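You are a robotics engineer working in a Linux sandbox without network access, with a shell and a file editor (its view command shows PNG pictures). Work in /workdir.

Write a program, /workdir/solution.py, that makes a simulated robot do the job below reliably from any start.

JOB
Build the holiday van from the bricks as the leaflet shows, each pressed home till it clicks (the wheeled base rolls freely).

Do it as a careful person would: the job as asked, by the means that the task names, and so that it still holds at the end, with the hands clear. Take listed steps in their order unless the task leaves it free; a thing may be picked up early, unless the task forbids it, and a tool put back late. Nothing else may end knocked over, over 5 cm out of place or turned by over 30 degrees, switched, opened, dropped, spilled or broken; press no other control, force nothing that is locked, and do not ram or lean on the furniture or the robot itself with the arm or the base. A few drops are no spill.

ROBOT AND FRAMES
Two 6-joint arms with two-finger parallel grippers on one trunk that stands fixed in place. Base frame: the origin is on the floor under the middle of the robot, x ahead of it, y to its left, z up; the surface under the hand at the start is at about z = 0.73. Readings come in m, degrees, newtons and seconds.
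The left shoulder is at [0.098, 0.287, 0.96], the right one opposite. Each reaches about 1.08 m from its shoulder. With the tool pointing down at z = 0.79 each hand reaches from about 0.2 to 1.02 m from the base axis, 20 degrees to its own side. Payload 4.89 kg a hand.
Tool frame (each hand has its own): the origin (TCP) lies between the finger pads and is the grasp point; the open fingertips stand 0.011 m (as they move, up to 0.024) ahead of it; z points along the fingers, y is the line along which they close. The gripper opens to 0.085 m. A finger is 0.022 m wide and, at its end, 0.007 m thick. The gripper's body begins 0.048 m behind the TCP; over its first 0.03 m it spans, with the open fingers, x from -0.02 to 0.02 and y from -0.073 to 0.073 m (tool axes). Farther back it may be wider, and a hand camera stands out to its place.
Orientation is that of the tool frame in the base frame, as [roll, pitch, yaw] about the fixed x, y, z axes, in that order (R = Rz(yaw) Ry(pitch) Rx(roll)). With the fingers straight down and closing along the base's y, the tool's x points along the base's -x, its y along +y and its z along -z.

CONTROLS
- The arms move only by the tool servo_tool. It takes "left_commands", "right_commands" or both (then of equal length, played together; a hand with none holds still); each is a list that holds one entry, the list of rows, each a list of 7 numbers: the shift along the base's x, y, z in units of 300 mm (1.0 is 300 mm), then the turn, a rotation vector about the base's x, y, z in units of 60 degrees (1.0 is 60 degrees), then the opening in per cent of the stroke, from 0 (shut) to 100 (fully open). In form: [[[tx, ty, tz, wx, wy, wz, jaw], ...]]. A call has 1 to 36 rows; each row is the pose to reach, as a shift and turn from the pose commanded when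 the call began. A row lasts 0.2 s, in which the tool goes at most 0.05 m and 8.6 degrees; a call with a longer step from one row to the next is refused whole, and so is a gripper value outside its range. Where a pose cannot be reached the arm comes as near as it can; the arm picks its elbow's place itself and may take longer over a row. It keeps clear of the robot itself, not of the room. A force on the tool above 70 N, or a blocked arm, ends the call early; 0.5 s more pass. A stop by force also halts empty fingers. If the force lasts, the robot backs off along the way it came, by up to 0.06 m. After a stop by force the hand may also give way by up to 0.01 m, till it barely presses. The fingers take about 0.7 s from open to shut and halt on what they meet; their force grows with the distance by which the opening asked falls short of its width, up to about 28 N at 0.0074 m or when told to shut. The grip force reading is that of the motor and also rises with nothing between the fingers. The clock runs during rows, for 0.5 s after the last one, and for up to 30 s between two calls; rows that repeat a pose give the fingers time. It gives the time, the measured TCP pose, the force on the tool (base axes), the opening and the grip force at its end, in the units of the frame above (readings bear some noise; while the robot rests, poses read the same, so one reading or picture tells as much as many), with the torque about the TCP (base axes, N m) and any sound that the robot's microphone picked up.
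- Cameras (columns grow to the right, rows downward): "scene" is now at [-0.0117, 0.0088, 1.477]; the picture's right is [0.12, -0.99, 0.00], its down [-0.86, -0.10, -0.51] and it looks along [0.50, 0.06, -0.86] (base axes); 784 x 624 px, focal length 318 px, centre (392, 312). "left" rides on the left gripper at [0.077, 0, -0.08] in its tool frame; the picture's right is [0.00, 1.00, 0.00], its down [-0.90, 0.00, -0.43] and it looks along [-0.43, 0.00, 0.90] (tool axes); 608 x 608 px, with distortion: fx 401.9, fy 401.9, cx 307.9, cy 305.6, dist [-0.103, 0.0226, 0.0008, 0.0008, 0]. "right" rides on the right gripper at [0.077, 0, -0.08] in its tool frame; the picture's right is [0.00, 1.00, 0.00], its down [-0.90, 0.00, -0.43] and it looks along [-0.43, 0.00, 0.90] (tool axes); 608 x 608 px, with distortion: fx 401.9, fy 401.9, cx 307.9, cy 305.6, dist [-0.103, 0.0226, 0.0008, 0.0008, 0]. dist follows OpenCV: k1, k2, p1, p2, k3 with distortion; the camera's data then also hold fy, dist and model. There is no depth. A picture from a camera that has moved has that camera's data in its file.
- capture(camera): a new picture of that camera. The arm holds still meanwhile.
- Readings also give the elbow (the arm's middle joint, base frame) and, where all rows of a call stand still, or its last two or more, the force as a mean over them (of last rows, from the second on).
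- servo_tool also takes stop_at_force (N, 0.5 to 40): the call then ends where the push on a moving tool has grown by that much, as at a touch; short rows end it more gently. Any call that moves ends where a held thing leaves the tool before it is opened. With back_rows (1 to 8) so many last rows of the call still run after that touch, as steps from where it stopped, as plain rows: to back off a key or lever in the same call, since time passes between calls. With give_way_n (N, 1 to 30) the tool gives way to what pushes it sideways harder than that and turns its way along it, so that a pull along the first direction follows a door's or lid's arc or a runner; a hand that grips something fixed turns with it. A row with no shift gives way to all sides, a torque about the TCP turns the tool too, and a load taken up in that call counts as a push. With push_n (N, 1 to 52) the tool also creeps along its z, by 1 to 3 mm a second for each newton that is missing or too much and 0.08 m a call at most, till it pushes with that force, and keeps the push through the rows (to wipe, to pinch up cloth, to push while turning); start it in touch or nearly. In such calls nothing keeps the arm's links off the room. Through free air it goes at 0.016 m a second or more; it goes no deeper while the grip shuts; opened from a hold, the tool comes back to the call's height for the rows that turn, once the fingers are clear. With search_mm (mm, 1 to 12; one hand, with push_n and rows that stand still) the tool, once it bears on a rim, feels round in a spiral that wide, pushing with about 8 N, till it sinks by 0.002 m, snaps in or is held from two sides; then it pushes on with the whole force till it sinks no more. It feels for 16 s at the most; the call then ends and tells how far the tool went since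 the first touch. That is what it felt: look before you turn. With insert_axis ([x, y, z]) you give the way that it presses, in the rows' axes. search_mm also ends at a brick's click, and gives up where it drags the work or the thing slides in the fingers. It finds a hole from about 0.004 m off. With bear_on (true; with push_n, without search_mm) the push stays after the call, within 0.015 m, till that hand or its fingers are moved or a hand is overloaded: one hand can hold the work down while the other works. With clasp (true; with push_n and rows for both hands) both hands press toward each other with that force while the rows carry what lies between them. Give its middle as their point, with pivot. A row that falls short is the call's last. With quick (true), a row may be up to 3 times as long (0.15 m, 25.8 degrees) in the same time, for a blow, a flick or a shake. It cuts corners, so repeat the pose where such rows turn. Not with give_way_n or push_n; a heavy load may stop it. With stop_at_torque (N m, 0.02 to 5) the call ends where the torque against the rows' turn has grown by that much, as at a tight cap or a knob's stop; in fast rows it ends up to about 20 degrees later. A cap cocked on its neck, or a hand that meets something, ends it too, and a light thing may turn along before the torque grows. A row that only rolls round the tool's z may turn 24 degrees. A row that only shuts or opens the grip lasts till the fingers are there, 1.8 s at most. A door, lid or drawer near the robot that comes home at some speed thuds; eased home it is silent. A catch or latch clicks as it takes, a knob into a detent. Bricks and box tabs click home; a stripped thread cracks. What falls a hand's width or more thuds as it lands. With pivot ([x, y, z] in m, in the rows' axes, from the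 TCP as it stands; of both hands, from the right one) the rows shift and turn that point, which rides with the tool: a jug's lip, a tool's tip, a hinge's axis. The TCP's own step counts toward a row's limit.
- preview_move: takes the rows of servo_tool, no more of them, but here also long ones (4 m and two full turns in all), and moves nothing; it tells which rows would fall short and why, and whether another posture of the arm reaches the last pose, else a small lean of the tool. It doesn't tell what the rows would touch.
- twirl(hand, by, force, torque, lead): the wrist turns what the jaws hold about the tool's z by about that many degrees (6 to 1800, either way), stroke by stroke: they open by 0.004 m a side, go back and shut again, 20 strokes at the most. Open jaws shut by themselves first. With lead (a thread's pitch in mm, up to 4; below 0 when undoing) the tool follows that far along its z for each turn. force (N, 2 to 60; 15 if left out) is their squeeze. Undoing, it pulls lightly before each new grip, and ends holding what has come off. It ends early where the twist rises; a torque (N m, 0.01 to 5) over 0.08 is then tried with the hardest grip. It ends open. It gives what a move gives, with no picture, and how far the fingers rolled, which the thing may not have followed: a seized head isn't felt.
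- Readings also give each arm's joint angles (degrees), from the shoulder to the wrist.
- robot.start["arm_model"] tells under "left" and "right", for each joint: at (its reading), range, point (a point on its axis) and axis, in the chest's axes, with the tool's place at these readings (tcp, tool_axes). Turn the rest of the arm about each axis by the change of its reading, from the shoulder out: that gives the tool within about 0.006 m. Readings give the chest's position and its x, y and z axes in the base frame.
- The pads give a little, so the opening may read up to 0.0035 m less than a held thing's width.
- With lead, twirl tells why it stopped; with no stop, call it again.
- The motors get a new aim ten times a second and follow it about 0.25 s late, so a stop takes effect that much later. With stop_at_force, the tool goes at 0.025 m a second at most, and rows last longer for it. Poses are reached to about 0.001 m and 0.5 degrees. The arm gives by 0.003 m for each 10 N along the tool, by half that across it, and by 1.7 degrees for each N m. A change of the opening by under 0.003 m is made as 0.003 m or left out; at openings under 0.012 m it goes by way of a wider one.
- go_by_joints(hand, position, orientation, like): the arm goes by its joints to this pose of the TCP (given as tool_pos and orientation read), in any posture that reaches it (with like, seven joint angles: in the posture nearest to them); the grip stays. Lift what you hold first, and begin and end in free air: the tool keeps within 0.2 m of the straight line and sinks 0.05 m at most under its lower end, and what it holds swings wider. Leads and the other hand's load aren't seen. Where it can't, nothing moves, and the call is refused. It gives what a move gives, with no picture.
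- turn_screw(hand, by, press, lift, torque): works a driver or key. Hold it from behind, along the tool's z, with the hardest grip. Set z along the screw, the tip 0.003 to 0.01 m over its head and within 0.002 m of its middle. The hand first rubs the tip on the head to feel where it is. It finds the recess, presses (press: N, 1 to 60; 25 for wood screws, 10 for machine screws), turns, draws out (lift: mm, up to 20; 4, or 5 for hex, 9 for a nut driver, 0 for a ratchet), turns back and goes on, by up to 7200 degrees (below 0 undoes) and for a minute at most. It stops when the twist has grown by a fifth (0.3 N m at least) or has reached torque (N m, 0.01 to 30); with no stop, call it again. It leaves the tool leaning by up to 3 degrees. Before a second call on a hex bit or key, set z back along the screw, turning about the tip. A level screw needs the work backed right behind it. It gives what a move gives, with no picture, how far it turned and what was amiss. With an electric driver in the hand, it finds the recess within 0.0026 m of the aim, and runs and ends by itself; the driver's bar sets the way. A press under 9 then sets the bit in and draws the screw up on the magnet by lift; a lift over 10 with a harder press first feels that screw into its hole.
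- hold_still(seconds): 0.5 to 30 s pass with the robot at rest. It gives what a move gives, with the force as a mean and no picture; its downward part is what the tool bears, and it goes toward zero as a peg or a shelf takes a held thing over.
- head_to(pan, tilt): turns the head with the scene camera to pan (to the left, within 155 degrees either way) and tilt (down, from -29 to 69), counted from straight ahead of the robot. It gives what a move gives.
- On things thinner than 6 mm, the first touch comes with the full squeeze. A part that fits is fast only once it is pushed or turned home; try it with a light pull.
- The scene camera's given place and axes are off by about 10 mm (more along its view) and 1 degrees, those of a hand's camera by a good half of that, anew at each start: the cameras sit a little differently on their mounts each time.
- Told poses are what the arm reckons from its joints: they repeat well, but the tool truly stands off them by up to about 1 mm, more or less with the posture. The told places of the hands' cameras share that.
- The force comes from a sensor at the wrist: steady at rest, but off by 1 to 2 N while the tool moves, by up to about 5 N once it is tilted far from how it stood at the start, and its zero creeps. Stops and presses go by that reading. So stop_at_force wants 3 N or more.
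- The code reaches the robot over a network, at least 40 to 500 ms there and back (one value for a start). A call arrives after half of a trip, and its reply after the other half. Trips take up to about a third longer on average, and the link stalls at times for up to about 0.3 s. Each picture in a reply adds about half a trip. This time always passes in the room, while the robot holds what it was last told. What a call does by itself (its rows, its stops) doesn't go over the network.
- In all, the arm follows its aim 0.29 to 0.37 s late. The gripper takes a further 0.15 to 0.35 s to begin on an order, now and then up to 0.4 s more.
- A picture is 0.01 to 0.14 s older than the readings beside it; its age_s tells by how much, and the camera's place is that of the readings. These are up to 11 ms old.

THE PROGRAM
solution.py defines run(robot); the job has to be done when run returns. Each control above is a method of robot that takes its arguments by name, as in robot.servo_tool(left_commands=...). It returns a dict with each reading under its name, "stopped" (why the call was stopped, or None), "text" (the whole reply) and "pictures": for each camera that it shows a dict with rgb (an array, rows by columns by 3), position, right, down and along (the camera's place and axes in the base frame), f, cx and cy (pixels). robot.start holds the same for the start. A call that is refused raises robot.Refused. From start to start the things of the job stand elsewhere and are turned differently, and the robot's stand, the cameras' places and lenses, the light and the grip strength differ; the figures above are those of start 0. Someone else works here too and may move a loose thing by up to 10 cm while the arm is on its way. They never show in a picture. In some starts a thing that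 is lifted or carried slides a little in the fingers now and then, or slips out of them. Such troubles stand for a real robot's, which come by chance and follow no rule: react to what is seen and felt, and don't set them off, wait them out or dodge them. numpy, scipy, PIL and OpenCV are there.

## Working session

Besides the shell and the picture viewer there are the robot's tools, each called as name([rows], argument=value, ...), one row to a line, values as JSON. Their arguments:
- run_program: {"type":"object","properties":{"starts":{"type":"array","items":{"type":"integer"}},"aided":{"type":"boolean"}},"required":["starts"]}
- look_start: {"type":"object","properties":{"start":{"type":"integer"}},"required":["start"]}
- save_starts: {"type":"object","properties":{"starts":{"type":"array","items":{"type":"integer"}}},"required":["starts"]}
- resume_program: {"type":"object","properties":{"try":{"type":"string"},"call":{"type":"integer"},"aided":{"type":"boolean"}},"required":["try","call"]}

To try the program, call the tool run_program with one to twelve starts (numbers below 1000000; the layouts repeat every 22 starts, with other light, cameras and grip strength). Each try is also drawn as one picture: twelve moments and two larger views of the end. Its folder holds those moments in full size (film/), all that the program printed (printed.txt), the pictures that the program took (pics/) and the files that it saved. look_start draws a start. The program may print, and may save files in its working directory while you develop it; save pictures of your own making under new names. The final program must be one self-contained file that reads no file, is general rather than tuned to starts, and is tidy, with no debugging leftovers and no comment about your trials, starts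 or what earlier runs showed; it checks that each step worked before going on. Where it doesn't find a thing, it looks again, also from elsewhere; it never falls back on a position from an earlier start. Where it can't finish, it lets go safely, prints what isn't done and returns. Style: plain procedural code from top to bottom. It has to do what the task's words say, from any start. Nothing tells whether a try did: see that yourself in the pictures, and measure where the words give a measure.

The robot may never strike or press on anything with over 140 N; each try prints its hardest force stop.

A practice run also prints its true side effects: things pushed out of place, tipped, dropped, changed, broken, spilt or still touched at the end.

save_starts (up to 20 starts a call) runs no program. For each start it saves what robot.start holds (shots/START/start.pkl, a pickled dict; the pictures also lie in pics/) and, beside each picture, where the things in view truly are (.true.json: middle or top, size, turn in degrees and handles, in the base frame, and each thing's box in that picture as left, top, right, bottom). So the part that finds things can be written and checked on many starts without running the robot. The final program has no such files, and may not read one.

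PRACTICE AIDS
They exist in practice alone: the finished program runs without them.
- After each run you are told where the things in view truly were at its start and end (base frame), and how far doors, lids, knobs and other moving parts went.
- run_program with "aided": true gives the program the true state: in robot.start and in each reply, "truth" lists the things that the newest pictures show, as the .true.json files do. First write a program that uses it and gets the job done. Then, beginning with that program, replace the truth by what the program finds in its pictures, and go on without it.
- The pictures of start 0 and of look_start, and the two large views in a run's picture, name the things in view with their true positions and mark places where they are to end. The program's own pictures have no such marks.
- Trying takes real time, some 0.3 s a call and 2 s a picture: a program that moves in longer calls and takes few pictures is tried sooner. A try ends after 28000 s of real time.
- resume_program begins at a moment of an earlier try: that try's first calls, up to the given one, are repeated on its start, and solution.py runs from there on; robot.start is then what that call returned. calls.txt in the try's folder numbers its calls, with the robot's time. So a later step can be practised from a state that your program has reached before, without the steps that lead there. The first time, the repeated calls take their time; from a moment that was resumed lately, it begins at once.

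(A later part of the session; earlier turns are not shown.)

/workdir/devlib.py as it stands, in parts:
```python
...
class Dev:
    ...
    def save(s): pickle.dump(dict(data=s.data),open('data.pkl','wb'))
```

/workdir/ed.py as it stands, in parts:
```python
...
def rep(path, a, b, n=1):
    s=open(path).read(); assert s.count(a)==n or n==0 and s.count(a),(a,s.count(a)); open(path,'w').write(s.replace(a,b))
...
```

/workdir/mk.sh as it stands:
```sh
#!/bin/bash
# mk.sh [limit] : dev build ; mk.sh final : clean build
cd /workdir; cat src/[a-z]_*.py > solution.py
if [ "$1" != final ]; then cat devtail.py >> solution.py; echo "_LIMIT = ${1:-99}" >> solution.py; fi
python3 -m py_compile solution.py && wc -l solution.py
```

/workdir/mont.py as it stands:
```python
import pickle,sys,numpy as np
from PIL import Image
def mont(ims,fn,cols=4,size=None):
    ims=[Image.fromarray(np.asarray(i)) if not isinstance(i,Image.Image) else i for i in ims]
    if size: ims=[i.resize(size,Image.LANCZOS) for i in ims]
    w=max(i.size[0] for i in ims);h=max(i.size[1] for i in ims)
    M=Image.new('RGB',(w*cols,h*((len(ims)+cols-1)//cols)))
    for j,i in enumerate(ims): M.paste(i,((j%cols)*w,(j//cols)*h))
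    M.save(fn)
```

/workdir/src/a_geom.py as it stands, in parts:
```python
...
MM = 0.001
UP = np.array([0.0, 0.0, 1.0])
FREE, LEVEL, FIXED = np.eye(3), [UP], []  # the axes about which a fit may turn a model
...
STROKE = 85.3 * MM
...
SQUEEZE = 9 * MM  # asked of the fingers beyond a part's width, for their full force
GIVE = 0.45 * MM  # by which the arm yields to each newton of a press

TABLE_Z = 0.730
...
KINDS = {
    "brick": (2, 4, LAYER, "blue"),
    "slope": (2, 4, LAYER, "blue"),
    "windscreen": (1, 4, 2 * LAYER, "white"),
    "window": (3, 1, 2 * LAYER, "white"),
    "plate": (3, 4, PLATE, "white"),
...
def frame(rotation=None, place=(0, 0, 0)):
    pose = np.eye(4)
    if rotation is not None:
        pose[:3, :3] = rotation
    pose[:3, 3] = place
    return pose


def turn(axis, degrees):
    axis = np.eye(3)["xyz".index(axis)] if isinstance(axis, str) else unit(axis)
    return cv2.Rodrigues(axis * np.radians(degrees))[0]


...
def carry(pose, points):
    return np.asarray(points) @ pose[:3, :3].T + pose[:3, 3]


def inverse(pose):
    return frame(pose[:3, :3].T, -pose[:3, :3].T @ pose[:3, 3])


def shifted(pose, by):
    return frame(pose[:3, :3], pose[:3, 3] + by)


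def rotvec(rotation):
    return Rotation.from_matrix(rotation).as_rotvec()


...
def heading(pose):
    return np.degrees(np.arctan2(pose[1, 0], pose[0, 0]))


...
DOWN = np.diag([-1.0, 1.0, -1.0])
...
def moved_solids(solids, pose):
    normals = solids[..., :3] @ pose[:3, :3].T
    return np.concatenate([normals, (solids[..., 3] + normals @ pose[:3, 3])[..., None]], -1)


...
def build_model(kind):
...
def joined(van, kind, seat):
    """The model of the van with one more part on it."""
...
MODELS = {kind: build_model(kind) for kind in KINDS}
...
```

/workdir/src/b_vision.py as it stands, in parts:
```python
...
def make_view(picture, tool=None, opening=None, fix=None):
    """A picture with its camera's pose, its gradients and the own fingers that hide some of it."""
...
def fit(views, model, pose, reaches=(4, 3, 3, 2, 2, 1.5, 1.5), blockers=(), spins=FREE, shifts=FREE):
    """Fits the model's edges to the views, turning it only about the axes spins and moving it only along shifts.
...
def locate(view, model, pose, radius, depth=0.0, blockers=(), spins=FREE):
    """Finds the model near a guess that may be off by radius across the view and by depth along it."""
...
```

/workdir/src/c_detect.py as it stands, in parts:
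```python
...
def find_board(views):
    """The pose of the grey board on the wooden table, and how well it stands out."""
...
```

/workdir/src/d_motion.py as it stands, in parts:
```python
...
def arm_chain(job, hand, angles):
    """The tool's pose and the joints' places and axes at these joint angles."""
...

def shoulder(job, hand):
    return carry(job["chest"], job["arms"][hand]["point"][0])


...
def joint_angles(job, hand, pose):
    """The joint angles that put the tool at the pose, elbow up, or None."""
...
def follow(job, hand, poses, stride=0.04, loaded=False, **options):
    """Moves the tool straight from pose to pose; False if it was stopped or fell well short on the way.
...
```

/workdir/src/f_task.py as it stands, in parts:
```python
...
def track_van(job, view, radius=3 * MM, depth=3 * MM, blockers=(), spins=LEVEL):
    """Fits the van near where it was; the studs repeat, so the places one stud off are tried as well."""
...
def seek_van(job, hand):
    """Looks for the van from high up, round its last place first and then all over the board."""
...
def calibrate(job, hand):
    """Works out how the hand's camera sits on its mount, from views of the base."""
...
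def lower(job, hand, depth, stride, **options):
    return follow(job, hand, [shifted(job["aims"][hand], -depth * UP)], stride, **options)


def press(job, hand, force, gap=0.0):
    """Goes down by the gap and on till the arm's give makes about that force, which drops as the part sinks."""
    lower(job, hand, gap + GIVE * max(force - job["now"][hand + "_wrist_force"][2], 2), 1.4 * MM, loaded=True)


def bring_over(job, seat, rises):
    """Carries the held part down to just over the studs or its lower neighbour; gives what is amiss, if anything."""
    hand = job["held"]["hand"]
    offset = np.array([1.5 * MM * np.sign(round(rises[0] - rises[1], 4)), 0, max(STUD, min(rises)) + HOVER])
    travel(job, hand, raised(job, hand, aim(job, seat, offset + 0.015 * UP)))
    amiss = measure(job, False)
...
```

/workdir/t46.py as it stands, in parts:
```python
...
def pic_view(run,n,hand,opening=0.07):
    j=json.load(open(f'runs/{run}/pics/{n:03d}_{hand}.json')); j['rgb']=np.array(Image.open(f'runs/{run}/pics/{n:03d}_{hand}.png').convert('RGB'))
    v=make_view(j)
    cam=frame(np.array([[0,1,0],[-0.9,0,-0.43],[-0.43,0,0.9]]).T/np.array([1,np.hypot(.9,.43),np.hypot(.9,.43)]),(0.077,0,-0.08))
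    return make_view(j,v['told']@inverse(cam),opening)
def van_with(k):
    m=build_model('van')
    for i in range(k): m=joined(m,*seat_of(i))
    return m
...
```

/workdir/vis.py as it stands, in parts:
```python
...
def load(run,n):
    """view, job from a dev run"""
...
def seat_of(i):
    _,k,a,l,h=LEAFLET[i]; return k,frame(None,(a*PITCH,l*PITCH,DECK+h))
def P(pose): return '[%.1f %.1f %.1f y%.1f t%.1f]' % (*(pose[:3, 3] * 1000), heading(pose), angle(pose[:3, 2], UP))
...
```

```bash
cd /workdir && cat mkres.py; cat > t47.py <<'E'
# lean of windows/windscreen/rear brick as seen just before the first plate, and the trouble the plates gave
from vis import *
import sys,re,glob,os
for d in sorted(sum([glob.glob('runs/%s_*'%p) for p in sys.argv[1:]],[])):
    run=os.path.basename(d); L=open(d+'/log.txt').read()
    parts=re.split(r'#### BUILD (\d+)',L)
    sec={int(parts[i]):parts[i+1] for i in range(1,len(parts),2)}
    if 9 not in sec: continue
    m=re.findall(r'view(\d+)\n[^\n]*track_van[^\n]*\n[^\n]*check_seat',sec[8])
    if not m: print(run,'no view'); continue
    v,job=load(run,int(m[-1]))
    van=build_model('van')
    for i in range(9): van=joined(van,*seat_of(i))
    pose=locate(v,van,job['van']['pose'],3*MM,3*MM,(),LEVEL)['pose']
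    out=[]
    for i in (4,6,7,8):
        kind,seat=seat_of(i)
        others=[moved_solids(MODELS[seat_of(j)[0]]['solids'],pose@seat_of(j)[1]) for j in range(9) if j!=i]
        g=max((fit([v],MODELS[kind],pose@shifted(seat,(0,dy*MM,0)),blockers=others,spins=LEVEL,shifts=np.eye(3)[:2]) for dy in (-1,0,1)),key=lambda f:f['support'])
        rel=inverse(pose@seat)@g['pose']
        out.append('%5.2f %5.2f s%.2f'%(rel[0,3]*1e3,rel[1,3]*1e3,g['support']))
    print(run,' | '.join(out),' looks',[len(re.findall('= measure',sec.get(k,''))) for k in (9,10)],'push',[len(re.findall('> push_home',sec.get(k,''))) for k in (6,7,9,10)])
E
python t47.py 021 022 023 2>&1 | tail -40
```

```text
# mkres.py RUN STATE LIMIT : dev build that takes up the job of an earlier try (for resume_program)
import sys,pickle,base64,zlib,subprocess
run,state,limit=sys.argv[1],int(sys.argv[2]),sys.argv[3]
job,van=pickle.load(open('runs/%s/state%02d.pkl'%(run,state),'rb'))
import numpy as np
def plain(x):
    if isinstance(x,np.ndarray): return ('__a__',x.tolist())
    if isinstance(x,np.generic): return x.item()
    if isinstance(x,dict): return {k:plain(v) for k,v in x.items()}
    if isinstance(x,(list,tuple)): return type(x)(plain(v) for v in x)
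    return x
blob=base64.b64encode(zlib.compress(pickle.dumps(plain(job),2))).decode()
subprocess.run(['./mk.sh',limit])
open('solution.py','a').write('''
def _arr(x):
    if isinstance(x, tuple) and len(x) == 2 and isinstance(x[0], str) and x[0] == '__a__': return np.array(x[1])
    if isinstance(x, dict): return {k: _arr(v) for k, v in x.items()}
    if isinstance(x, (list, tuple)): return type(x)(_arr(v) for v in x)
    return x
def new_job(robot):
    import base64, zlib
    job = _arr(_pk.loads(zlib.decompress(base64.b64decode(%r))))
    job.update(robot=robot, now=robot.hold_still(seconds=0.5))
    MODELS['van'] = build_model('van')
    for k, s in job['built']: MODELS['van'] = joined(MODELS['van'], k, s)
    return job
def build_van(job):
    for step, kind, ahead, left, height in LEAFLET[len(job['built']):]:
        if not build(job, kind, frame(None, (ahead * PITCH, left * PITCH, DECK + height))): return 'stopped at ' + kind
''' % blob)
021_start100  0.01 -0.14 s0.69 | -0.21  0.23 s0.69 | -0.23  0.10 s0.75 |  0.02 -0.22 s0.76  looks [9, 5] push [0, 0, 1, 1]
021_start102 -0.03 -0.01 s0.81 | -0.14 -0.26 s0.68 | -0.05 -0.00 s0.78 |  0.02  0.04 s0.77  looks [7, 6] push [0, 0, 1, 1]
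021_start103  0.03  0.04 s0.82 | -0.11 -0.04 s0.79 | -0.14 -0.24 s0.77 | -0.01  0.06 s0.77  looks [6, 6] push [0, 0, 1, 1]
021_start104 no view
021_start106  0.06 -0.03 s0.80 | -0.00  0.02 s0.74 | -0.16  0.04 s0.72 | -0.00 -0.12 s0.76  looks [6, 6] push [0, 0, 1, 1]
021_start108 -0.13  0.09 s0.74 | -0.04  0.05 s0.70 | -0.11 -0.03 s0.77 |  0.08 -0.02 s0.79  looks [6, 6] push [0, 0, 1, 1]
021_start90  0.18  0.02 s0.81 | -0.08 -0.12 s0.74 | -0.31  0.01 s0.70 | -0.05  0.04 s0.78  looks [6, 6] push [0, 0, 1, 0]
021_start93 -0.01  0.11 s0.78 | -0.14 -0.12 s0.72 | -0.24  0.07 s0.74 |  0.03  0.01 s0.76  looks [6, 5] push [0, 0, 1, 0]
021_start94 no view
021_start96  0.04  0.11 s0.85 | -0.03 -0.22 s0.73 | -0.07 -0.34 s0.66 | -0.04  0.07 s0.75  looks [6, 6] push [0, 0, 1, 1]
021_start97  0.08  0.00 s0.83 | -0.07 -0.35 s0.68 | -0.05  0.03 s0.68 | -0.11 -0.06 s0.72  looks [6, 4] push [0, 0, 1, 0]
021_start98  0.10  0.01 s0.75 | -0.09 -0.02 s0.67 |  0.04  0.01 s0.66 | -0.09 -0.03 s0.69  looks [6, 5] push [0, 0, 1, 0]
022_start110 -0.18 -0.05 s0.62 | -0.00  0.03 s0.64 |  0.17  0.01 s0.68 |  0.43  0.32 s0.34  looks [7, 5] push [0, 0, 1, 1]
022_start111 -0.09 -0.00 s0.79 |  0.00  0.06 s0.75 | -0.18  0.00 s0.79 |  0.03 -0.06 s0.81  looks [8, 5] push [0, 0, 1, 1]
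022_start112 -0.24 -0.02 s0.63 |  0.00  0.09 s0.62 |  0.00 -0.17 s0.70 |  0.06 -0.04 s0.76  looks [6, 5] push [0, 0, 1, 0]
022_start113  0.10 -0.10 s0.79 | -0.20  0.00 s0.71 | -0.16  0.16 s0.73 |  0.00 -0.18 s0.76  looks [6, 10] push [0, 0, 1, 1]
022_start116 -0.27  0.06 s0.80 |  0.03 -0.33 s0.63 | -0.11  0.00 s0.78 |  0.02  0.02 s0.78  looks [6, 5] push [0, 0, 1, 0]
022_start117 -0.15 -0.10 s0.69 | -0.24 -0.03 s0.72 | -0.02  0.08 s0.69 |  0.22 -0.76 s0.39  looks [6, 6] push [0, 0, 1, 0]
022_start121 -0.39 -0.13 s0.78 | -0.18  0.10 s0.78 | -0.12 -0.01 s0.76 |  0.08 -0.08 s0.79  looks [6, 5] push [0, 0, 1, 1]
022_start127 -0.32  0.01 s0.77 | -0.03  0.01 s0.70 |  0.01  0.01 s0.76 | -0.04 -0.02 s0.77  looks [6, 5] push [0, 0, 1, 0]
022_start129 -0.02 -0.08 s0.71 | -0.09  0.29 s0.65 |  0.01 -0.00 s0.74 |  0.04 -0.03 s0.78  looks [6, 5] push [0, 0, 1, 0]
022_start130 no view
023_start132  0.05 -0.01 s0.59 | -0.14  0.08 s0.68 | -0.25  0.01 s0.71 |  0.09 -0.13 s0.76  looks [9, 6] push [0, 0, 1, 1]
023_start133  0.01 -0.05 s0.81 | -0.33  0.00 s0.78 |  0.03  0.05 s0.77 | -0.03 -0.02 s0.83  looks [5, 8] push [0, 0, 1, 1]
023_start134 -0.06 -0.14 s0.74 | -0.08  0.01 s0.69 | -0.07 -0.01 s0.78 |  0.11  0.03 s0.79  looks [7, 6] push [0, 0, 1, 1]
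023_start135 -0.33  0.06 s0.59 | -0.08 -0.02 s0.61 | -0.08  0.01 s0.71 | -0.01 -0.03 s0.76  looks [6, 7] push [0, 0, 1, 1]
023_start136  0.04 -0.22 s0.78 | -0.27  0.35 s0.62 | -0.13  0.06 s0.73 |  0.00 -0.18 s0.75  looks [8, 6] push [0, 0, 1, 1]
023_start143 -0.02  0.01 s0.66 | -0.19 -0.08 s0.62 |  0.07 -0.03 s0.68 |  0.05  0.06 s0.74  looks [6, 5] push [0, 0, 1, 0]
023_start145 -0.01 -0.04 s0.81 | -0.22 -0.03 s0.73 |  0.03  0.12 s0.74 |  0.02 -0.04 s0.77  looks [6, 6] push [0, 0, 1, 1]
023_start149 -0.03  0.02 s0.71 |  0.06 -0.00 s0.64 | -0.16  0.02 s0.74 | -0.01 -0.08 s0.76  looks [6, 6] push [0, 0, 1, 1]
023_start150 -0.07 -0.13 s0.72 | -0.30  0.14 s0.76 | -0.21 -0.02 s0.76 |  0.11 -0.06 s0.79  looks [6, 5] push [0, 0, 1, 0]
023_start151 -0.02 -0.02 s0.84 | -0.04 -0.03 s0.70 | -0.10  0.21 s0.74 |  0.00 -0.03 s0.77  looks [6, 5] push [0, 0, 1, 0]
023_start152 -0.03 -0.03 s0.72 | -0.05  0.07 s0.69 | -0.00 -0.04 s0.78 |  0.38  0.22 s0.39  looks [6, 5] push [0, 0, 1, 1]
023_start153 -0.01  0.08 s0.83 | -0.07 -0.11 s0.74 | -0.07 -0.00 s0.78 | -0.11  0.09 s0.72  looks [9, 5] push [0, 0, 1, 1]
```

```bash
cd /workdir && python - <<'E'
import glob,os
from PIL import Image,ImageDraw
ps=[p for p in sorted(glob.glob('runs/028_start192/pics/*.png')) if 'scene' not in p]
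ps=ps[-54-32:-54]
S=240
W=Image.new('RGB',(8*S,4*S))
for i,p in enumerate(ps):
    im=Image.open(p).convert('RGB').crop((104,60,504,460)).resize((S,S),Image.LANCZOS)
    ImageDraw.Draw(im).text((4,4),os.path.basename(p),fill=(255,255,0))
    W.paste(im,((i%8)*S,(i//8)*S))
W.save('f192c.png')
E
```

```text
(no output)
```

View /workdir/f192c.png

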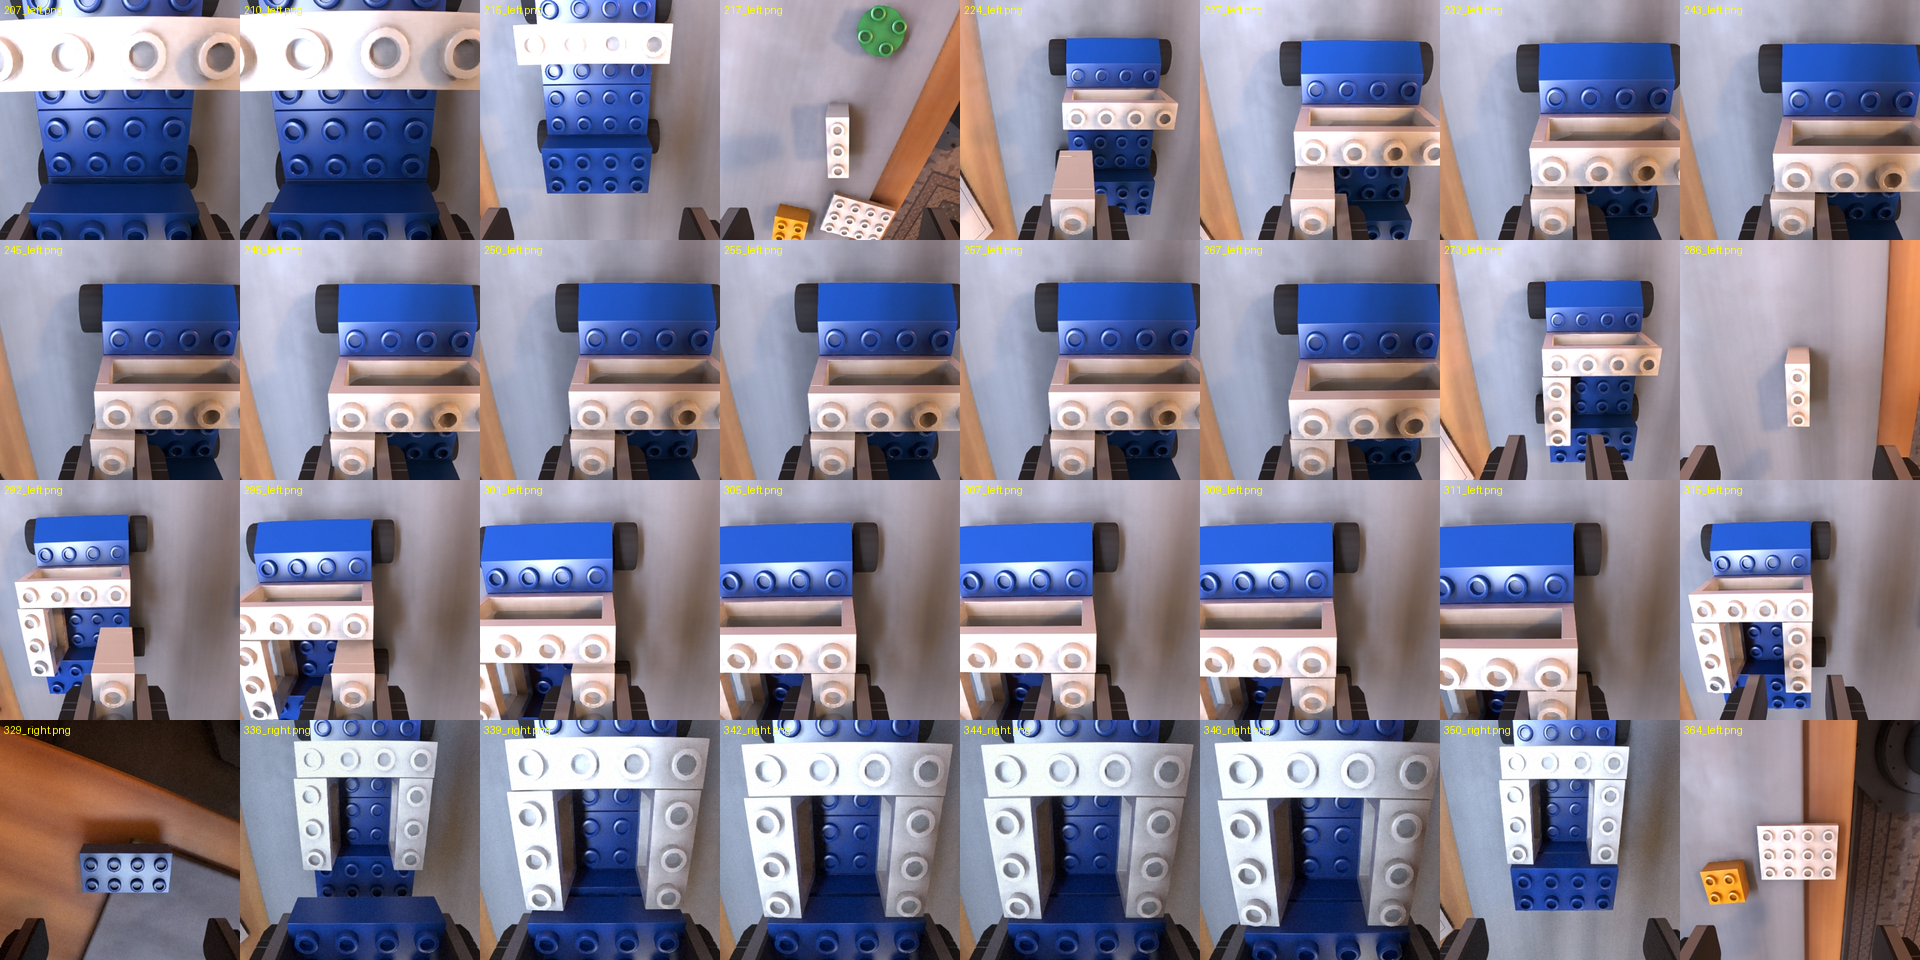

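```bash
cd /workdir && cat > t48.py <<'E'
from t46 import *
run='028_start192'
for n,h,k,op in ((273,'left',7,0.028),(316,'left',8,0.028),(350,'right',9,0.075),(403,'left',10,0.075)):
    v=pic_view(run,n,h,op)
    best=max((locate(v,van_with(k),frame(turn('z',-92),(0.619,yy,0.755)),12*MM,12*MM) for yy in np.arange(0.08,0.16,0.012)),key=lambda f:f['support'])
    pose=best['pose']; print(n,P(pose),'%.2f'%best['support'])
    for i in range(4,k):
        kind,seat=seat_of(i)
        others=[moved_solids(MODELS[seat_of(j)[0]]['solids'],pose@seat_of(j)[1]) for j in range(k) if j!=i]
        g=max((fit([v],MODELS[kind],pose@shifted(seat,(0,dy*MM,0)),blockers=others,spins=[pose[:3,2]],shifts=pose[:3,:2].T) for dy in (-1,0,1)),key=lambda f:f['support'])
        rel=inverse(pose@seat)@g['pose']
        g2=max((fit([v],MODELS[kind],pose@shifted(seat,(0,dy*MM,dz*MM)),blockers=others) for dy in (-1,0,1) for dz in (0,2)),key=lambda f:f['support'])
        r2=inverse(pose@seat)@g2['pose']; top=carry(r2,(0,0,KINDS[kind][2]))-(0,0,KINDS[kind][2])
        print('  ',i,kind,'flat %5.2f %5.2f yaw %.2f s%.2f'%(rel[0,3]*1e3,rel[1,3]*1e3,heading(rel),g['support']),'| free top',top*1e3,'rot',np.degrees(rotvec(r2[:3,:3])),'s%.2f'%g2['support'])
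E
python t48.py; awk '$1>=195 && $1<=262' runs/028_start192/calls.txt | tr '\n' ';'; echo; grep -n "push_home" -A12 runs/023_start132/log.txt | head -40 | cut -c1-170
```

```text
273 [618.8 114.9 757.7 y-91.3 t0.5] 0.65
   4 windscreen flat  0.01 -0.01 yaw -0.12 s0.82 | free top [-0.04 -0.01 -0.07] rot [-0.03 -0.16 -0.12] s0.83
   5 brick flat -0.05 -0.03 yaw 0.13 s0.70 | free top [-0.12 -0.07 -0.11] rot [0.11 0.24 0.01] s0.78
   6 window flat -0.08  0.62 yaw -0.10 s0.83 | free top [0.55 0.58 0.92] rot [-1.52 -0.45 -0.13] s0.84
195 384.8 s servo_tool;196 386.0 s servo_tool;197 387.1 s servo_tool;198 389.7 s servo_tool;199 389.9 s capture;200 391.4 s servo_tool;201 392.6 s servo_tool;202 393.7 s servo_tool;203 394.9 s servo_tool;204 396.1 s servo_tool;205 397.2 s servo_tool;206 398.4 s servo_tool;207 399.5 s servo_tool;208 402.1 s servo_tool;209 402.2 s capture;210 404.4 s servo_tool;211 404.6 s capture;212 406.2 s servo_tool;213 408.9 s servo_tool;214 409.1 s capture;215 411.2 s servo_tool;216 411.3 s capture;217 412.9 s servo_tool;218 414.1 s servo_tool;219 416.6 s servo_tool;220 416.8 s capture;221 419.0 s servo_tool;222 419.1 s capture;223 420.7 s servo_tool;224 421.9 s servo_tool;225 423.0 s servo_tool;226 424.2 s servo_tool;227 425.4 s servo_tool;228 426.5 s servo_tool;229 427.7 s servo_tool;230 428.8 s servo_tool;231 431.6 s servo_tool;232 431.7 s capture;233 434.0 s servo_tool;234 435.8 s servo_tool;235 437.1 s servo_tool;236 438.7 s servo_tool;237 438.9 s capture;238 441.0 s servo_tool;239 443.4 s servo_tool;240 445.5 s servo_tool;241 447.9 s servo_tool;242 449.6 s servo_tool;243 451.2 s servo_tool;244 452.8 s servo_tool;245 455.6 s servo_tool;246 457.4 s servo_tool;247 459.1 s servo_tool;248 461.9 s servo_tool;249 462.1 s capture;250 462.6 s preview_move;251 464.8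 s servo_tool;252 468.5 s servo_tool;253 470.2 s servo_tool;254 473.2 s servo_tool;255 473.3 s capture;256 475.2 s servo_tool;257 478.1 s servo_tool;258 478.3 s capture;259 480.1 s servo_tool;260 481.2 s servo_tool;261 482.4 s servo_tool;262 483.6 s servo_tool;
741:1427 357  > push_home (left, plate, [-40.0 0.0 89.5 y0.0 t0.0])
742-1429 358   . l 1  [507.2 157.8 899.3 y-93.7 t178.6] [-0.05 -0.2  -0.17] F [1.2, -0.4, -0.7] w0.0 t749 
743-1431 359   . l 9 {'stop_at_force': 6} [507.7 158.2 872.6 y-95.0 t179.8] [ 0.16 -0.51  0.55] F [0.6, 0.3, -0.1] w0.0 t752 
744-1435 360   . l 7  [507.6 158.4 869.4 y-95.0 t179.7] [-0.   -0.1   5.27] F [-2.3, 0.4, 12.2] w0.0 t754 
745-1442 361   . l 7  [507.6 158.5 868.0 y-95.0 t179.6] [-0.   -0.   10.98] F [-6.4, 0.7, 26.3] w0.0 t757 
746-1447 362   . l 5  [508.0 158.0 866.6 y-95.0 t179.7] [ 0.4  -0.5  14.85] F [-8.2, 0.6, 33.9] w0.0 t759 heard: click 
747-1453 363   . l 6  [508.0 158.2 866.9 y-95.0 t179.9] [0.  0.2 0.3] F [0.4, 0.0, -0.8] w0.0 t761 
748-1455 364   . l 5  [507.7 159.0 901.8 y-95.0 t179.9] [0.16 0.29 0.25] F [1.0, -0.1, -0.9] w0.0 t763 
749-1456 365   . l 1  [507.7 159.0 901.7 y-95.0 t179.9] [0.1  0.18 0.05] F [1.0, -0.3, -1.1] w70.3 t764 
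750:1456 365  < push_home True 
751-1456 365  #### BUILD 10 plate
752-1456 365  > fetch (plate, [8.0 0.0 89.5 y0.0 t0.0])
753-1456 365   = plan_for <right plate tool[481.2 -239.0 761.3 y-111.1 t180.0] w64/75 BUILD> 
754-1456 365   > inspect (right, plate[481.2 -239.0 742.0 y68.9 t0.0] s0.78/1.00 r591, 68.87)
755-1459 366    . l 15  [399.7 420.6 1120.3 y-179.9 t180.0] [-0.3  0.6  0.3] F [0.6, -0.5, -1.1] w70.3 t768 
756-1461 367    . r 12  [480.8 -238.5 832.0 y-111.3 t179.8] [-0.43  0.49 -0.32] F [0.1, 0.0, 1.2] w75.6 t772 
757-1462 368    look right view93
758-1462 368    = detect (plate[481.5 -238.9 742.4 y69.0 t0.0] s0.71/1.00 r657) 
759-1462 368   < inspect plate[481.5 -238.9 742.1 y69.0 t0.0] s0.71/1.00 r657 
760-1462 368   = plan_for <right plate tool[481.5 -238.9 761.4 y-111.0 t180.0] w64/75 BUILD> 
761-1463 368   = gets_to True 
762-1463 368   > grasp (<right plate tool[481.5 -238.9 761.4 y-111.0 t180.0] w64/75 BUILD>)
--
811:1553 392  > push_home (right, plate, [8.0 0.0 89.5 y0.0 t0.0])
812-1556 393   . r 1  [502.8 115.6 902.3 y85.2 t179.1] [ 0.18  0.21 -0.02] F [0.2, 0.3, 0.8] w0.0 t820 
813-1557 394   . r 9 {'stop_at_force': 6} [503.2 116.7 872.1 y85.2 t179.5] [ 0.01 -0.23  0.01] F [0.1, 0.6, 1.5] w0.0 t822 
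814-1560 395   . r 7  [503.5 117.2 868.1 y85.3 t179.8] [0.3  0.36 3.43] F [-1.5, 0.7, 9.1] w0.0 t825 
815-1566 396   . r 8  [503.6 118.5 867.4 y85.3 t179.6] [ 0.4   1.66 11.24] F [-4.1, 0.7, 24.3] w0.0 t828 
816-1572 397   . r 6  [503.6 119.3 866.1 y85.3 t179.4] [ 0.4   2.46 16.1 ] F [-5.5, 0.7, 33.8] w0.0 t830 heard: click 
817-1576 398   . r 7  [503.5 119.6 866.3 y85.3 t179.4] [-0.1  0.3  0.2] F [0.0, 0.4, 3.9] w0.0 t832 
818-1579 399   . r 5  [503.4 117.2 901.5 y85.3 t179.9] [ 0.21  0.27 -0.09] F [0.2, -0.2, 1.0] w0.0 t834 
819-1580 400   . r 1  [503.4 117.2 901.4 y85.3 t179.9] [ 0.12  0.16 -0.15] F [0.2, -0.1, 0.8] w69.6 t836 
820:1580 400  < push_home True 
821-1580 400  #### BUILD 11 yellow
822-1580 400  > fetch (yellow, [-16.0 0.0 95.9 y0.0 t0.0])
823-1580 400   = plan_for <left yellow tool[438.3 216.8 772.2 y131.9 t180.0] w32/43 BUILD> 
824-1580 400   > inspect (left, yellow[438.3 216.8 742.2 y41.9 t0.0] s0.70/1.00 r378, -48.13)
825-1583 401    . r 17  [400.0 -319.3 1119.6 y-179.7 t179.8] [ 0.   0.7 -0.4] F [0.0, 0.7, 1.8] w69.6 t840 
826-1585 402    . l 12  [438.2 216.5 876.2 y131.9 t179.9] [-0.1  -0.28 -0.06] F [1.1, 0.2, -0.8] w70.3 t844 
827-1585 403    look left view101Traceback (most recent call last):
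  File "/workdir/t48.py", line 4, in <module>
    v=pic_view(run,n,h,op)
  File "/workdir/t46.py", line 6, in pic_view
    j=json.load(open(f'runs/{run}/pics/{n:03d}_{hand}.json')); j['rgb']=np.array(Image.open(f'runs/{run}/pics/{n:03d}_{hand}.png').convert('RGB'))
                ~~~~^^^^^^^^^^^^^^^^^^^^^^^^^^^^^^^^^^^^^^^^
FileNotFoundError: [Errno 2] No such file or directory: 'runs/028_start192/pics/316_left.json'
```

```bash
cd /workdir && sed -i 's/(316,/(315,/' t48.py && python t48.py
```

```text
273 [618.8 114.9 757.7 y-91.3 t0.5] 0.65
   4 windscreen flat  0.01 -0.01 yaw -0.12 s0.82 | free top [-0.04 -0.01 -0.07] rot [-0.03 -0.16 -0.12] s0.83
   5 brick flat -0.05 -0.03 yaw 0.13 s0.70 | free top [-0.12 -0.07 -0.11] rot [0.11 0.24 0.01] s0.78
   6 window flat -0.08  0.62 yaw -0.10 s0.83 | free top [0.55 0.58 0.92] rot [-1.52 -0.45 -0.13] s0.84
315 [618.3 111.9 757.4 y-91.5 t0.6] 0.61
   4 windscreen flat -0.01 -0.22 yaw 0.13 s0.80 | free top [ 0.07 -0.25  0.2 ] rot [0.22 0.05 0.05] s0.81
   5 brick flat -0.20 -0.24 yaw 0.38 s0.75 | free top [ 0.17 -0.29  0.44] rot [ 0.47 -0.48 -0.03] s0.82
   6 window flat -0.46  1.72 yaw 0.02 s0.59 | free top [-0.03  1.44  0.69] rot [-2.37 -0.32 -0.05] s0.81
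   7 window flat -0.05  0.08 yaw 0.08 s0.87 | free top [0.2  0.06 0.39] rot [ 0.09 -0.54  0.07] s0.87
350 [614.8 112.0 747.7 y-91.8 t1.0] 0.50
   4 windscreen flat -0.01 -0.45 yaw 0.05 s0.73 | free top [ 0.   -0.5   0.29] rot [ 0.79 -0.79  0.04] s0.75
   5 brick flat  0.11  0.76 yaw 0.87 s0.77 | free top [ 0.78 -0.66  1.49] rot [10.14 -0.5  -3.69] s0.81
   6 window flat -0.18  1.48 yaw 0.00 s0.59 | free top [-0.03  1.31  0.79] rot [-2.11  0.   -0.01] s0.79
   7 window flat -0.03  0.00 yaw 0.03 s0.76 | free top [-0.03  0.01  0.05] rot [ 0.03 -0.12  0.04] s0.83
   8 brick flat  0.11 -1.00 yaw 0.49 s0.33 | free top [-0.17 -1.04  1.93] rot [ 3.02  1.28 -1.19] s0.42
403 [619.2 113.5 757.6 y-91.9 t0.5] 0.49
   4 windscreen flat  0.01 -0.04 yaw 0.06 s0.69 | free top [-0.   -0.05 -0.07] rot [0.23 0.03 0.07] s0.69
   5 brick flat  0.00 -1.00 yaw 0.00 s0.00 | free top [-0. -1. -0.] rot [0. 0. 0.] s0.00
   6 window flat -0.14  1.74 yaw 0.13 s0.53 | free top [-0.31  1.94 -0.68] rot [-1.12  1.15  0.28] s0.67
   7 window flat  0.09  0.02 yaw 0.09 s0.73 | free top [-0.14 -0.   -0.14] rot [ 0.13  2.02 -0.17] s0.77
   8 brick flat -0.00 -1.00 yaw 0.00 s0.00 | free top [ 2.68 -1.75 -1.89] rot [-4.6  -0.75  0.39] s0.98
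   9 plate flat -0.91 -0.70 yaw 1.23 s0.45 | free top [ 0.25 -0.3   3.01] rot [3.43 0.93 0.15] s0.89
```

```bash
cd /workdir && cat > t49.py <<'E'
# sideways force in presses, in the frame of the bearing from the shoulder
import re,glob,sys,numpy as np
np.set_printoptions(precision=2,suppress=True,linewidth=170)
rows=[]
for d in sorted(sum([glob.glob('runs/%s_*'%p) for p in sys.argv[1:]],[])):
    mode=None;kind=None
    for l in open(d+'/log.txt'):
        m=re.search(r'#### BUILD (\d+) (\w+)',l)
        if m: kind=m[2]
        if '> put_on' in l: mode='grip'
        if '> push_home' in l: mode='tips'
        if '< put_on' in l or '< push_home' in l: mode=None
        m=re.search(r'\. ([lr]) \d+ .*?\[([-\d.]+) ([-\d.]+) ([-\d.]+) y([-\d.]+) t[-\d.]+\] \[([^\]]*)\] F \[([^\]]*)\]',l)
        if m and mode:
            F=np.array(eval(m[7])); e=np.array(m[6].split(),float); p=np.array([m[2],m[3]],float)
            if F[2]>8:
                sh=np.array([98,287 if m[1]=='l' else -287]); r=p-sh; R=np.linalg.norm(r); r/=R; t=np.array([-r[1],r[0]])
                yaw=np.radians(float(m[5])); a=np.array([np.cos(yaw),np.sin(yaw)]); b=np.array([-a[1],a[0]]); b*=np.sign(b@r); a*=np.sign(a@r)
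                rows.append((mode,kind,m[1],R,F[:2]@r,F[:2]@t,F[2],e[:2]@r,e[:2]@t,e[2],F[:2]@a,F[:2]@b,r@a,e[:2]@a,e[:2]@b))
import pickle; pickle.dump(rows,open('presses.pkl','wb'))
for mode in ('grip','tips'):
    for hand in 'lr':
        for lo,hi in ((300,480),(480,560),(560,640),(640,720),(720,900)):
            A=np.array([r[3:] for r in rows if r[0]==mode and r[2]==hand and lo<=r[3]<hi])
            if len(A)<5: continue
            print(mode,hand,lo,len(A),'Frad/Fz %.2f+-%.2f Ftan/Fz %.2f+-%.2f'%(np.mean(A[:,1]/A[:,3]),np.std(A[:,1]/A[:,3]),np.mean(A[:,2]/A[:,3]),np.std(A[:,2]/A[:,3])),
              'erad/Fz %.3f etan/Fz %.3f ez/Fz %.2f'%tuple(np.mean(A[:,i]/A[:,3]) for i in (4,5,6)),'along van %.2f across %.2f+-%.2f'%(np.mean(A[:,7]/A[:,3]),np.mean(A[:,8]/A[:,3]),np.std(A[:,8]/A[:,3])))
import collections
print(collections.Counter((r[0],r[1]) for r in rows))
# compliance: error = C F
for lo,hi in ((300,480),(480,560),(560,640),(640,720),(720,900)):
    A=np.array([r[3:] for r in rows if lo<=r[3]<hi])
    C=np.linalg.lstsq(A[:,1:4],A[:,4:7],rcond=None)[0].T
    print(lo,len(A),np.round(C,3).tolist(),'res',np.std(A[:,4:7]-A[:,1:4]@C.T,axis=0))
E
python t49.py 021 022 023
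```

```text
grip l 300 143 Frad/Fz -0.20+-0.05 Ftan/Fz -0.09+-0.04 erad/Fz 0.017 etan/Fz -0.027 ez/Fz 0.41 along van 0.01 across -0.22+-0.05
grip l 480 243 Frad/Fz -0.19+-0.08 Ftan/Fz -0.09+-0.06 erad/Fz 0.029 etan/Fz -0.035 ez/Fz 0.44 along van -0.00 across -0.21+-0.08
grip l 560 260 Frad/Fz -0.14+-0.10 Ftan/Fz -0.08+-0.06 erad/Fz 0.041 etan/Fz -0.039 ez/Fz 0.47 along van 0.00 across -0.17+-0.09
grip l 640 33 Frad/Fz -0.04+-0.04 Ftan/Fz -0.06+-0.04 erad/Fz 0.065 etan/Fz -0.040 ez/Fz 0.52 along van 0.00 across -0.07+-0.06
grip r 300 12 Frad/Fz -0.13+-0.02 Ftan/Fz 0.10+-0.02 erad/Fz 0.027 etan/Fz 0.030 ez/Fz 0.42 along van -0.01 across -0.16+-0.02
grip r 480 96 Frad/Fz -0.14+-0.05 Ftan/Fz 0.12+-0.04 erad/Fz 0.043 etan/Fz 0.042 ez/Fz 0.45 along van 0.01 across -0.19+-0.06
grip r 560 186 Frad/Fz -0.13+-0.06 Ftan/Fz 0.12+-0.05 erad/Fz 0.045 etan/Fz 0.044 ez/Fz 0.49 along van 0.01 across -0.18+-0.07
grip r 640 116 Frad/Fz -0.13+-0.06 Ftan/Fz 0.12+-0.05 erad/Fz 0.046 etan/Fz 0.050 ez/Fz 0.53 along van 0.01 across -0.18+-0.07
grip r 720 116 Frad/Fz -0.23+-0.09 Ftan/Fz -0.00+-0.05 erad/Fz 0.009 etan/Fz 0.007 ez/Fz 0.56 along van 0.01 across -0.23+-0.09
tips l 300 25 Frad/Fz -0.20+-0.05 Ftan/Fz -0.08+-0.04 erad/Fz 0.015 etan/Fz -0.027 ez/Fz 0.41 along van 0.01 across -0.22+-0.05
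tips l 480 38 Frad/Fz -0.21+-0.06 Ftan/Fz -0.08+-0.03 erad/Fz 0.022 etan/Fz -0.035 ez/Fz 0.45 along van -0.00 across -0.23+-0.05
tips l 560 31 Frad/Fz -0.17+-0.08 Ftan/Fz -0.07+-0.04 erad/Fz 0.023 etan/Fz -0.037 ez/Fz 0.47 along van 0.00 across -0.19+-0.07
tips l 640 5 Frad/Fz -0.02+-0.01 Ftan/Fz -0.03+-0.06 erad/Fz 0.053 etan/Fz -0.024 ez/Fz 0.50 along van -0.00 across -0.04+-0.05
tips r 480 25 Frad/Fz -0.14+-0.02 Ftan/Fz 0.12+-0.02 erad/Fz 0.045 etan/Fz 0.046 ez/Fz 0.45 along van 0.01 across -0.19+-0.03
tips r 560 27 Frad/Fz -0.12+-0.04 Ftan/Fz 0.13+-0.04 erad/Fz 0.045 etan/Fz 0.043 ez/Fz 0.49 along van 0.01 across -0.18+-0.05
tips r 640 21 Frad/Fz -0.11+-0.06 Ftan/Fz 0.11+-0.05 erad/Fz 0.035 etan/Fz 0.047 ez/Fz 0.52 along van 0.01 across -0.16+-0.05
tips r 720 28 Frad/Fz -0.24+-0.05 Ftan/Fz -0.00+-0.02 erad/Fz 0.005 etan/Fz 0.008 ez/Fz 0.56 along van 0.00 across -0.24+-0.05
Counter({('grip', 'brick'): 509, ('grip', 'plate'): 272, ('tips', 'plate'): 137, ('grip', 'slope'): 100, ('grip', 'window'): 70, ('grip', 'green'): 70, ('grip', 'yellow'): 67, ('grip', 'red'): 64, ('grip', 'windscreen'): 54, ('tips', 'brick'): 42, ('tips', 'slope'): 19, ('tips', 'green'): 5, ('tips', 'windscreen'): 1})
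300 184 [[0.065, 0.049, 0.035], [0.011, 0.281, -0.0], [-0.031, 0.041, 0.406]] res [0.28 0.33 0.66]
480 402 [[0.151, 0.031, 0.059], [-0.019, 0.344, -0.005], [0.11, 0.042, 0.465]] res [0.33 0.38 0.59]
560 504 [[0.191, 0.019, 0.068], [0.003, 0.362, -0.006], [0.15, 0.076, 0.498]] res [0.39 0.42 0.66]
640 175 [[-0.034, -0.087, 0.052], [-0.009, 0.396, -0.001], [0.057, 0.01, 0.531]] res [0.33 0.43 0.67]
720 144 [[0.077, 0.04, 0.027], [0.033, 0.314, 0.017], [0.223, -0.104, 0.613]] res [0.26 0.38 0.66]
```

```bash
cd /workdir && cat > t50.py <<'E'
# fit the arm's compliance: error = (C_tool + J c J^T) F
from vis import *
import re,sys
rows=[]
for d in sorted(sum([glob.glob('runs/%s_*'%p) for p in sys.argv[1:]],[])):
    job=pickle.load(open(d+'/state00.pkl','rb'))[0]
    mode=None
    for l in open(d+'/log.txt'):
        if '> put_on' in l: mode='grip'
        if '> push_home' in l: mode='tips'
        if '< put_on' in l or '< push_home' in l: mode=None
        m=re.search(r'\. ([lr]) \d+ .*?\[([-\d.]+) ([-\d.]+) ([-\d.]+) y([-\d.]+) t[-\d.]+\] \[([^\]]*)\] F \[([^\]]*)\]',l)
        if m and mode and 'STOP' not in l:
            F=np.array(eval(m[7])); e=np.array(m[6].split(),float); p=np.array([m[2],m[3],m[4]],float)*MM
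            if F[2]>8:
                hand='left' if m[1]=='l' else 'right'
                pose=frame(turn('z',float(m[5])+180)@DOWN,p)
                q=joint_angles(job,hand,pose)
                if q is None: continue
                tool,places,axes=arm_chain(job,hand,q)
                J=np.cross(axes,tool[:3,3]-places)
                rows.append((J,F,e,mode=='tips',axes))
print(len(rows))
J=np.array([r[0] for r in rows]);F=np.array([r[1] for r in rows]);E=np.array([r[2] for r in rows]);T=np.array([r[3] for r in rows])
pickle.dump((J,F,E,T),open('comp.pkl','wb'))
basis=[J[:,i]*(J[:,i]*F).sum(1)[:,None] for i in range(7)]+[F*(1,1,0),F*(0,0,1)]
A=np.stack([b.ravel() for b in basis],1)
from scipy.optimize import nnls
for name,cols in (('all',range(9)),('joints',range(7))):
    x=nnls(A[:,list(cols)],E.ravel())[0]; res=(E.ravel()-A[:,list(cols)]@x).reshape(-1,3)
    print(name,np.round(x,3),'res',res.std(0),res.mean(0))
    C=np.einsum('nij,i,nik->njk',J,x[:7],J)+(np.diag([x[7],x[7],x[8]]) if len(x)>7 else 0)
    print('  mean |Cxz,Cyz|',np.linalg.norm(C[:,:2,2],axis=1).mean(),'Czz',C[:,2,2].min(),C[:,2,2].max(),'Cxx',C[:,0,0].mean(),'Cyy',C[:,1,1].mean())
print(job['arms']['left']['range'])
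E
python t50.py 021 022 023
```

```text
1410
all [0.36 0.29 0.   0.23 0.   0.85 0.   0.14 0.31] res [0.37 0.4  0.64] [-0.04 -0.03 -0.01]
  mean |Cxz,Cyz| 0.06867402721107543 Czz 0.34400938979403545 0.5878766753921163 Cxx 0.260851515922923 Cyy 0.2986783146463369
joints [       0.7         1.01        0.          0.          0.          0.   35760729.59] res [0.61 0.64 1.98] [-0.58 -0.21  0.64]
  mean |Cxz,Cyz| 0.08454651964495856 Czz 0.07116468963865583 0.7649639428105208 Cxx 0.19059590355684541 Cyy 0.26633923627486833
[[-170.0, 170.0], [-95.0, 112.0], [0.0, 0.0], [2.0, 164.0], [-66.0, 273.0], [-170.0, 170.0], [-175.0, 175.0]]
```

```bash
cd /workdir && cat ed.py && cp -r src keep/src_028 && python - <<'E'
exec(open('ed.py').read())
rep(A,'''GIVE = 0.45 * MM  # by which the arm yields to each newton of a press
''','''TOOL_GIVE = np.array([0.15, 0.15, 0.3]) * MM  # by which the tool yields to each newton
JOINT_GIVE = np.array([36, 29, 0, 23, 0, 85, 0]) * 1e-5  # radians by which the joints yield to each newton metre
''')
rep(D,'''def shoulder(job, hand):''','''def give(job, hand, force):
    """How far the hanging tool yields to this force."""
    tool, places, axes = arm_chain(job, hand, job["now"][hand + "_joint angles"])
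    levers = np.cross(axes, tool[:3, 3] - places)
    return TOOL_GIVE * force + (JOINT_GIVE * (levers @ force)) @ levers


def shoulder(job, hand):''')
rep(F,'''    """Goes down by the gap and on till the arm's give makes about that force, which drops as the part sinks."""
    lower(job, hand, gap + GIVE * max(force - job["now"][hand + "_wrist_force"][2], 2), 1.4 * MM, loaded=True)
''','''    """Goes down by the gap and on till the arm's give makes about that force, which drops as the part sinks.

    The arm gives at a slant, so the aim goes at that slant too; else the push
    would tip a thin part and roll the van.
    """
    felt, touch = np.array(job["now"][hand + "_wrist_force"]), shifted(job["aims"][hand], -gap * UP)
    more = np.r_[-0.7 * felt[:2] * (felt[2] > 6), max(force - felt[2], 2)]
    follow(job, hand, [touch, shifted(touch, -give(job, hand, more))], 1.4 * MM, loaded=True)
''')
E
grep -n "GIVE\|give(" src/*.py
cat > t51.py <<'E'
# offline calibration of both hands from the saved pictures of a final-build run
from t46 import *
import glob,os
run=sys.argv[1]
ps=[os.path.basename(p)[:-4].split('_') for p in sorted(glob.glob(f'runs/{run}/pics/*.png')) if 'scene' not in p and not os.path.basename(p).startswith('000')]
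print(ps[:15])
sc=sorted(glob.glob(f'runs/{run}/pics/*_scene.png'))[-1]
j=json.load(open(sc[:-3]+'json')); j['rgb']=np.array(Image.open(sc).convert('RGB'))
job={'board':find_board([make_view(j)])[0],'van':None,'fixes':{'left':None,'right':None}}
it=iter(ps)
def look_from(job,hand,*a):
    n,h=next(it); assert h==hand; return pic_view(run,int(n),h,STROKE)
print(seek_van(job,'left'),calibrate(job,'left'),calibrate(job,'right'))
print(P(job['board']),P(job['van']['pose']))
pickle.dump(job,open('cal_%s.pkl'%run,'wb'))
E
python t51.py 028_start192
```

```text
def sub(path, a, b, new):
    s=open(path).read(); i=s.index(a); j=s.index(b,i) if b else len(s); open(path,'w').write(s[:i]+new+s[j:])
def rep(path, a, b, n=1):
    s=open(path).read(); assert s.count(a)==n or n==0 and s.count(a),(a,s.count(a)); open(path,'w').write(s.replace(a,b))
A,B,C,D,E,F,T='src/a_geom.py','src/b_vision.py','src/c_detect.py','src/d_motion.py','src/e_plan.py','src/f_task.py','devtail.py'
src/a_geom.py:25:TOOL_GIVE = np.array([0.15, 0.15, 0.3]) * MM  # by which the tool yields to each newton
src/a_geom.py:26:JOINT_GIVE = np.array([36, 29, 0, 23, 0, 85, 0]) * 1e-5  # radians by which the joints yield to each newton metre
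src/d_motion.py:22:def give(job, hand, force):
src/d_motion.py:26:    return TOOL_GIVE * force + (JOINT_GIVE * (levers @ force)) @ levers
src/f_task.py:399:    follow(job, hand, [touch, shifted(touch, -give(job, hand, more))], 1.4 * MM, loaded=True)
[['006', 'left'], ['009', 'left'], ['011', 'left'], ['014', 'left'], ['016', 'left'], ['019', 'left'], ['023', 'left'], ['027', 'right'], ['030', 'right'], ['032', 'right'], ['035', 'right'], ['037', 'right'], ['041', 'right'], ['045', 'left'], ['047', 'left']]Traceback (most recent call last):
  File "/workdir/t51.py", line 13, in <module>
    print(seek_van(job,'left'),calibrate(job,'left'),calibrate(job,'right'))
          ~~~~~~~~^^^^^^^^^^^^
  File "/workdir/src/f_task.py", line 66, in seek_van
    view = look_from(job, hand, place, 0.27, heading(job["board"]) + yaw)
  File "/workdir/src/f_task.py", line 16, in look_from
    pose = viewpoint(job, hand, point, distance, yaw, lean)
  File "/workdir/src/d_motion.py", line 241, in viewpoint
    home = unit((shoulder(job, hand) - point) * (1, 1, 0))
                 ~~~~~~~~^^^^^^^^^^^
  File "/workdir/src/d_motion.py", line 30, in shoulder
    return carry(job["chest"], job["arms"][hand]["point"][0])
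                 ~~~^^^^^^^^^
KeyError: 'chest'
```

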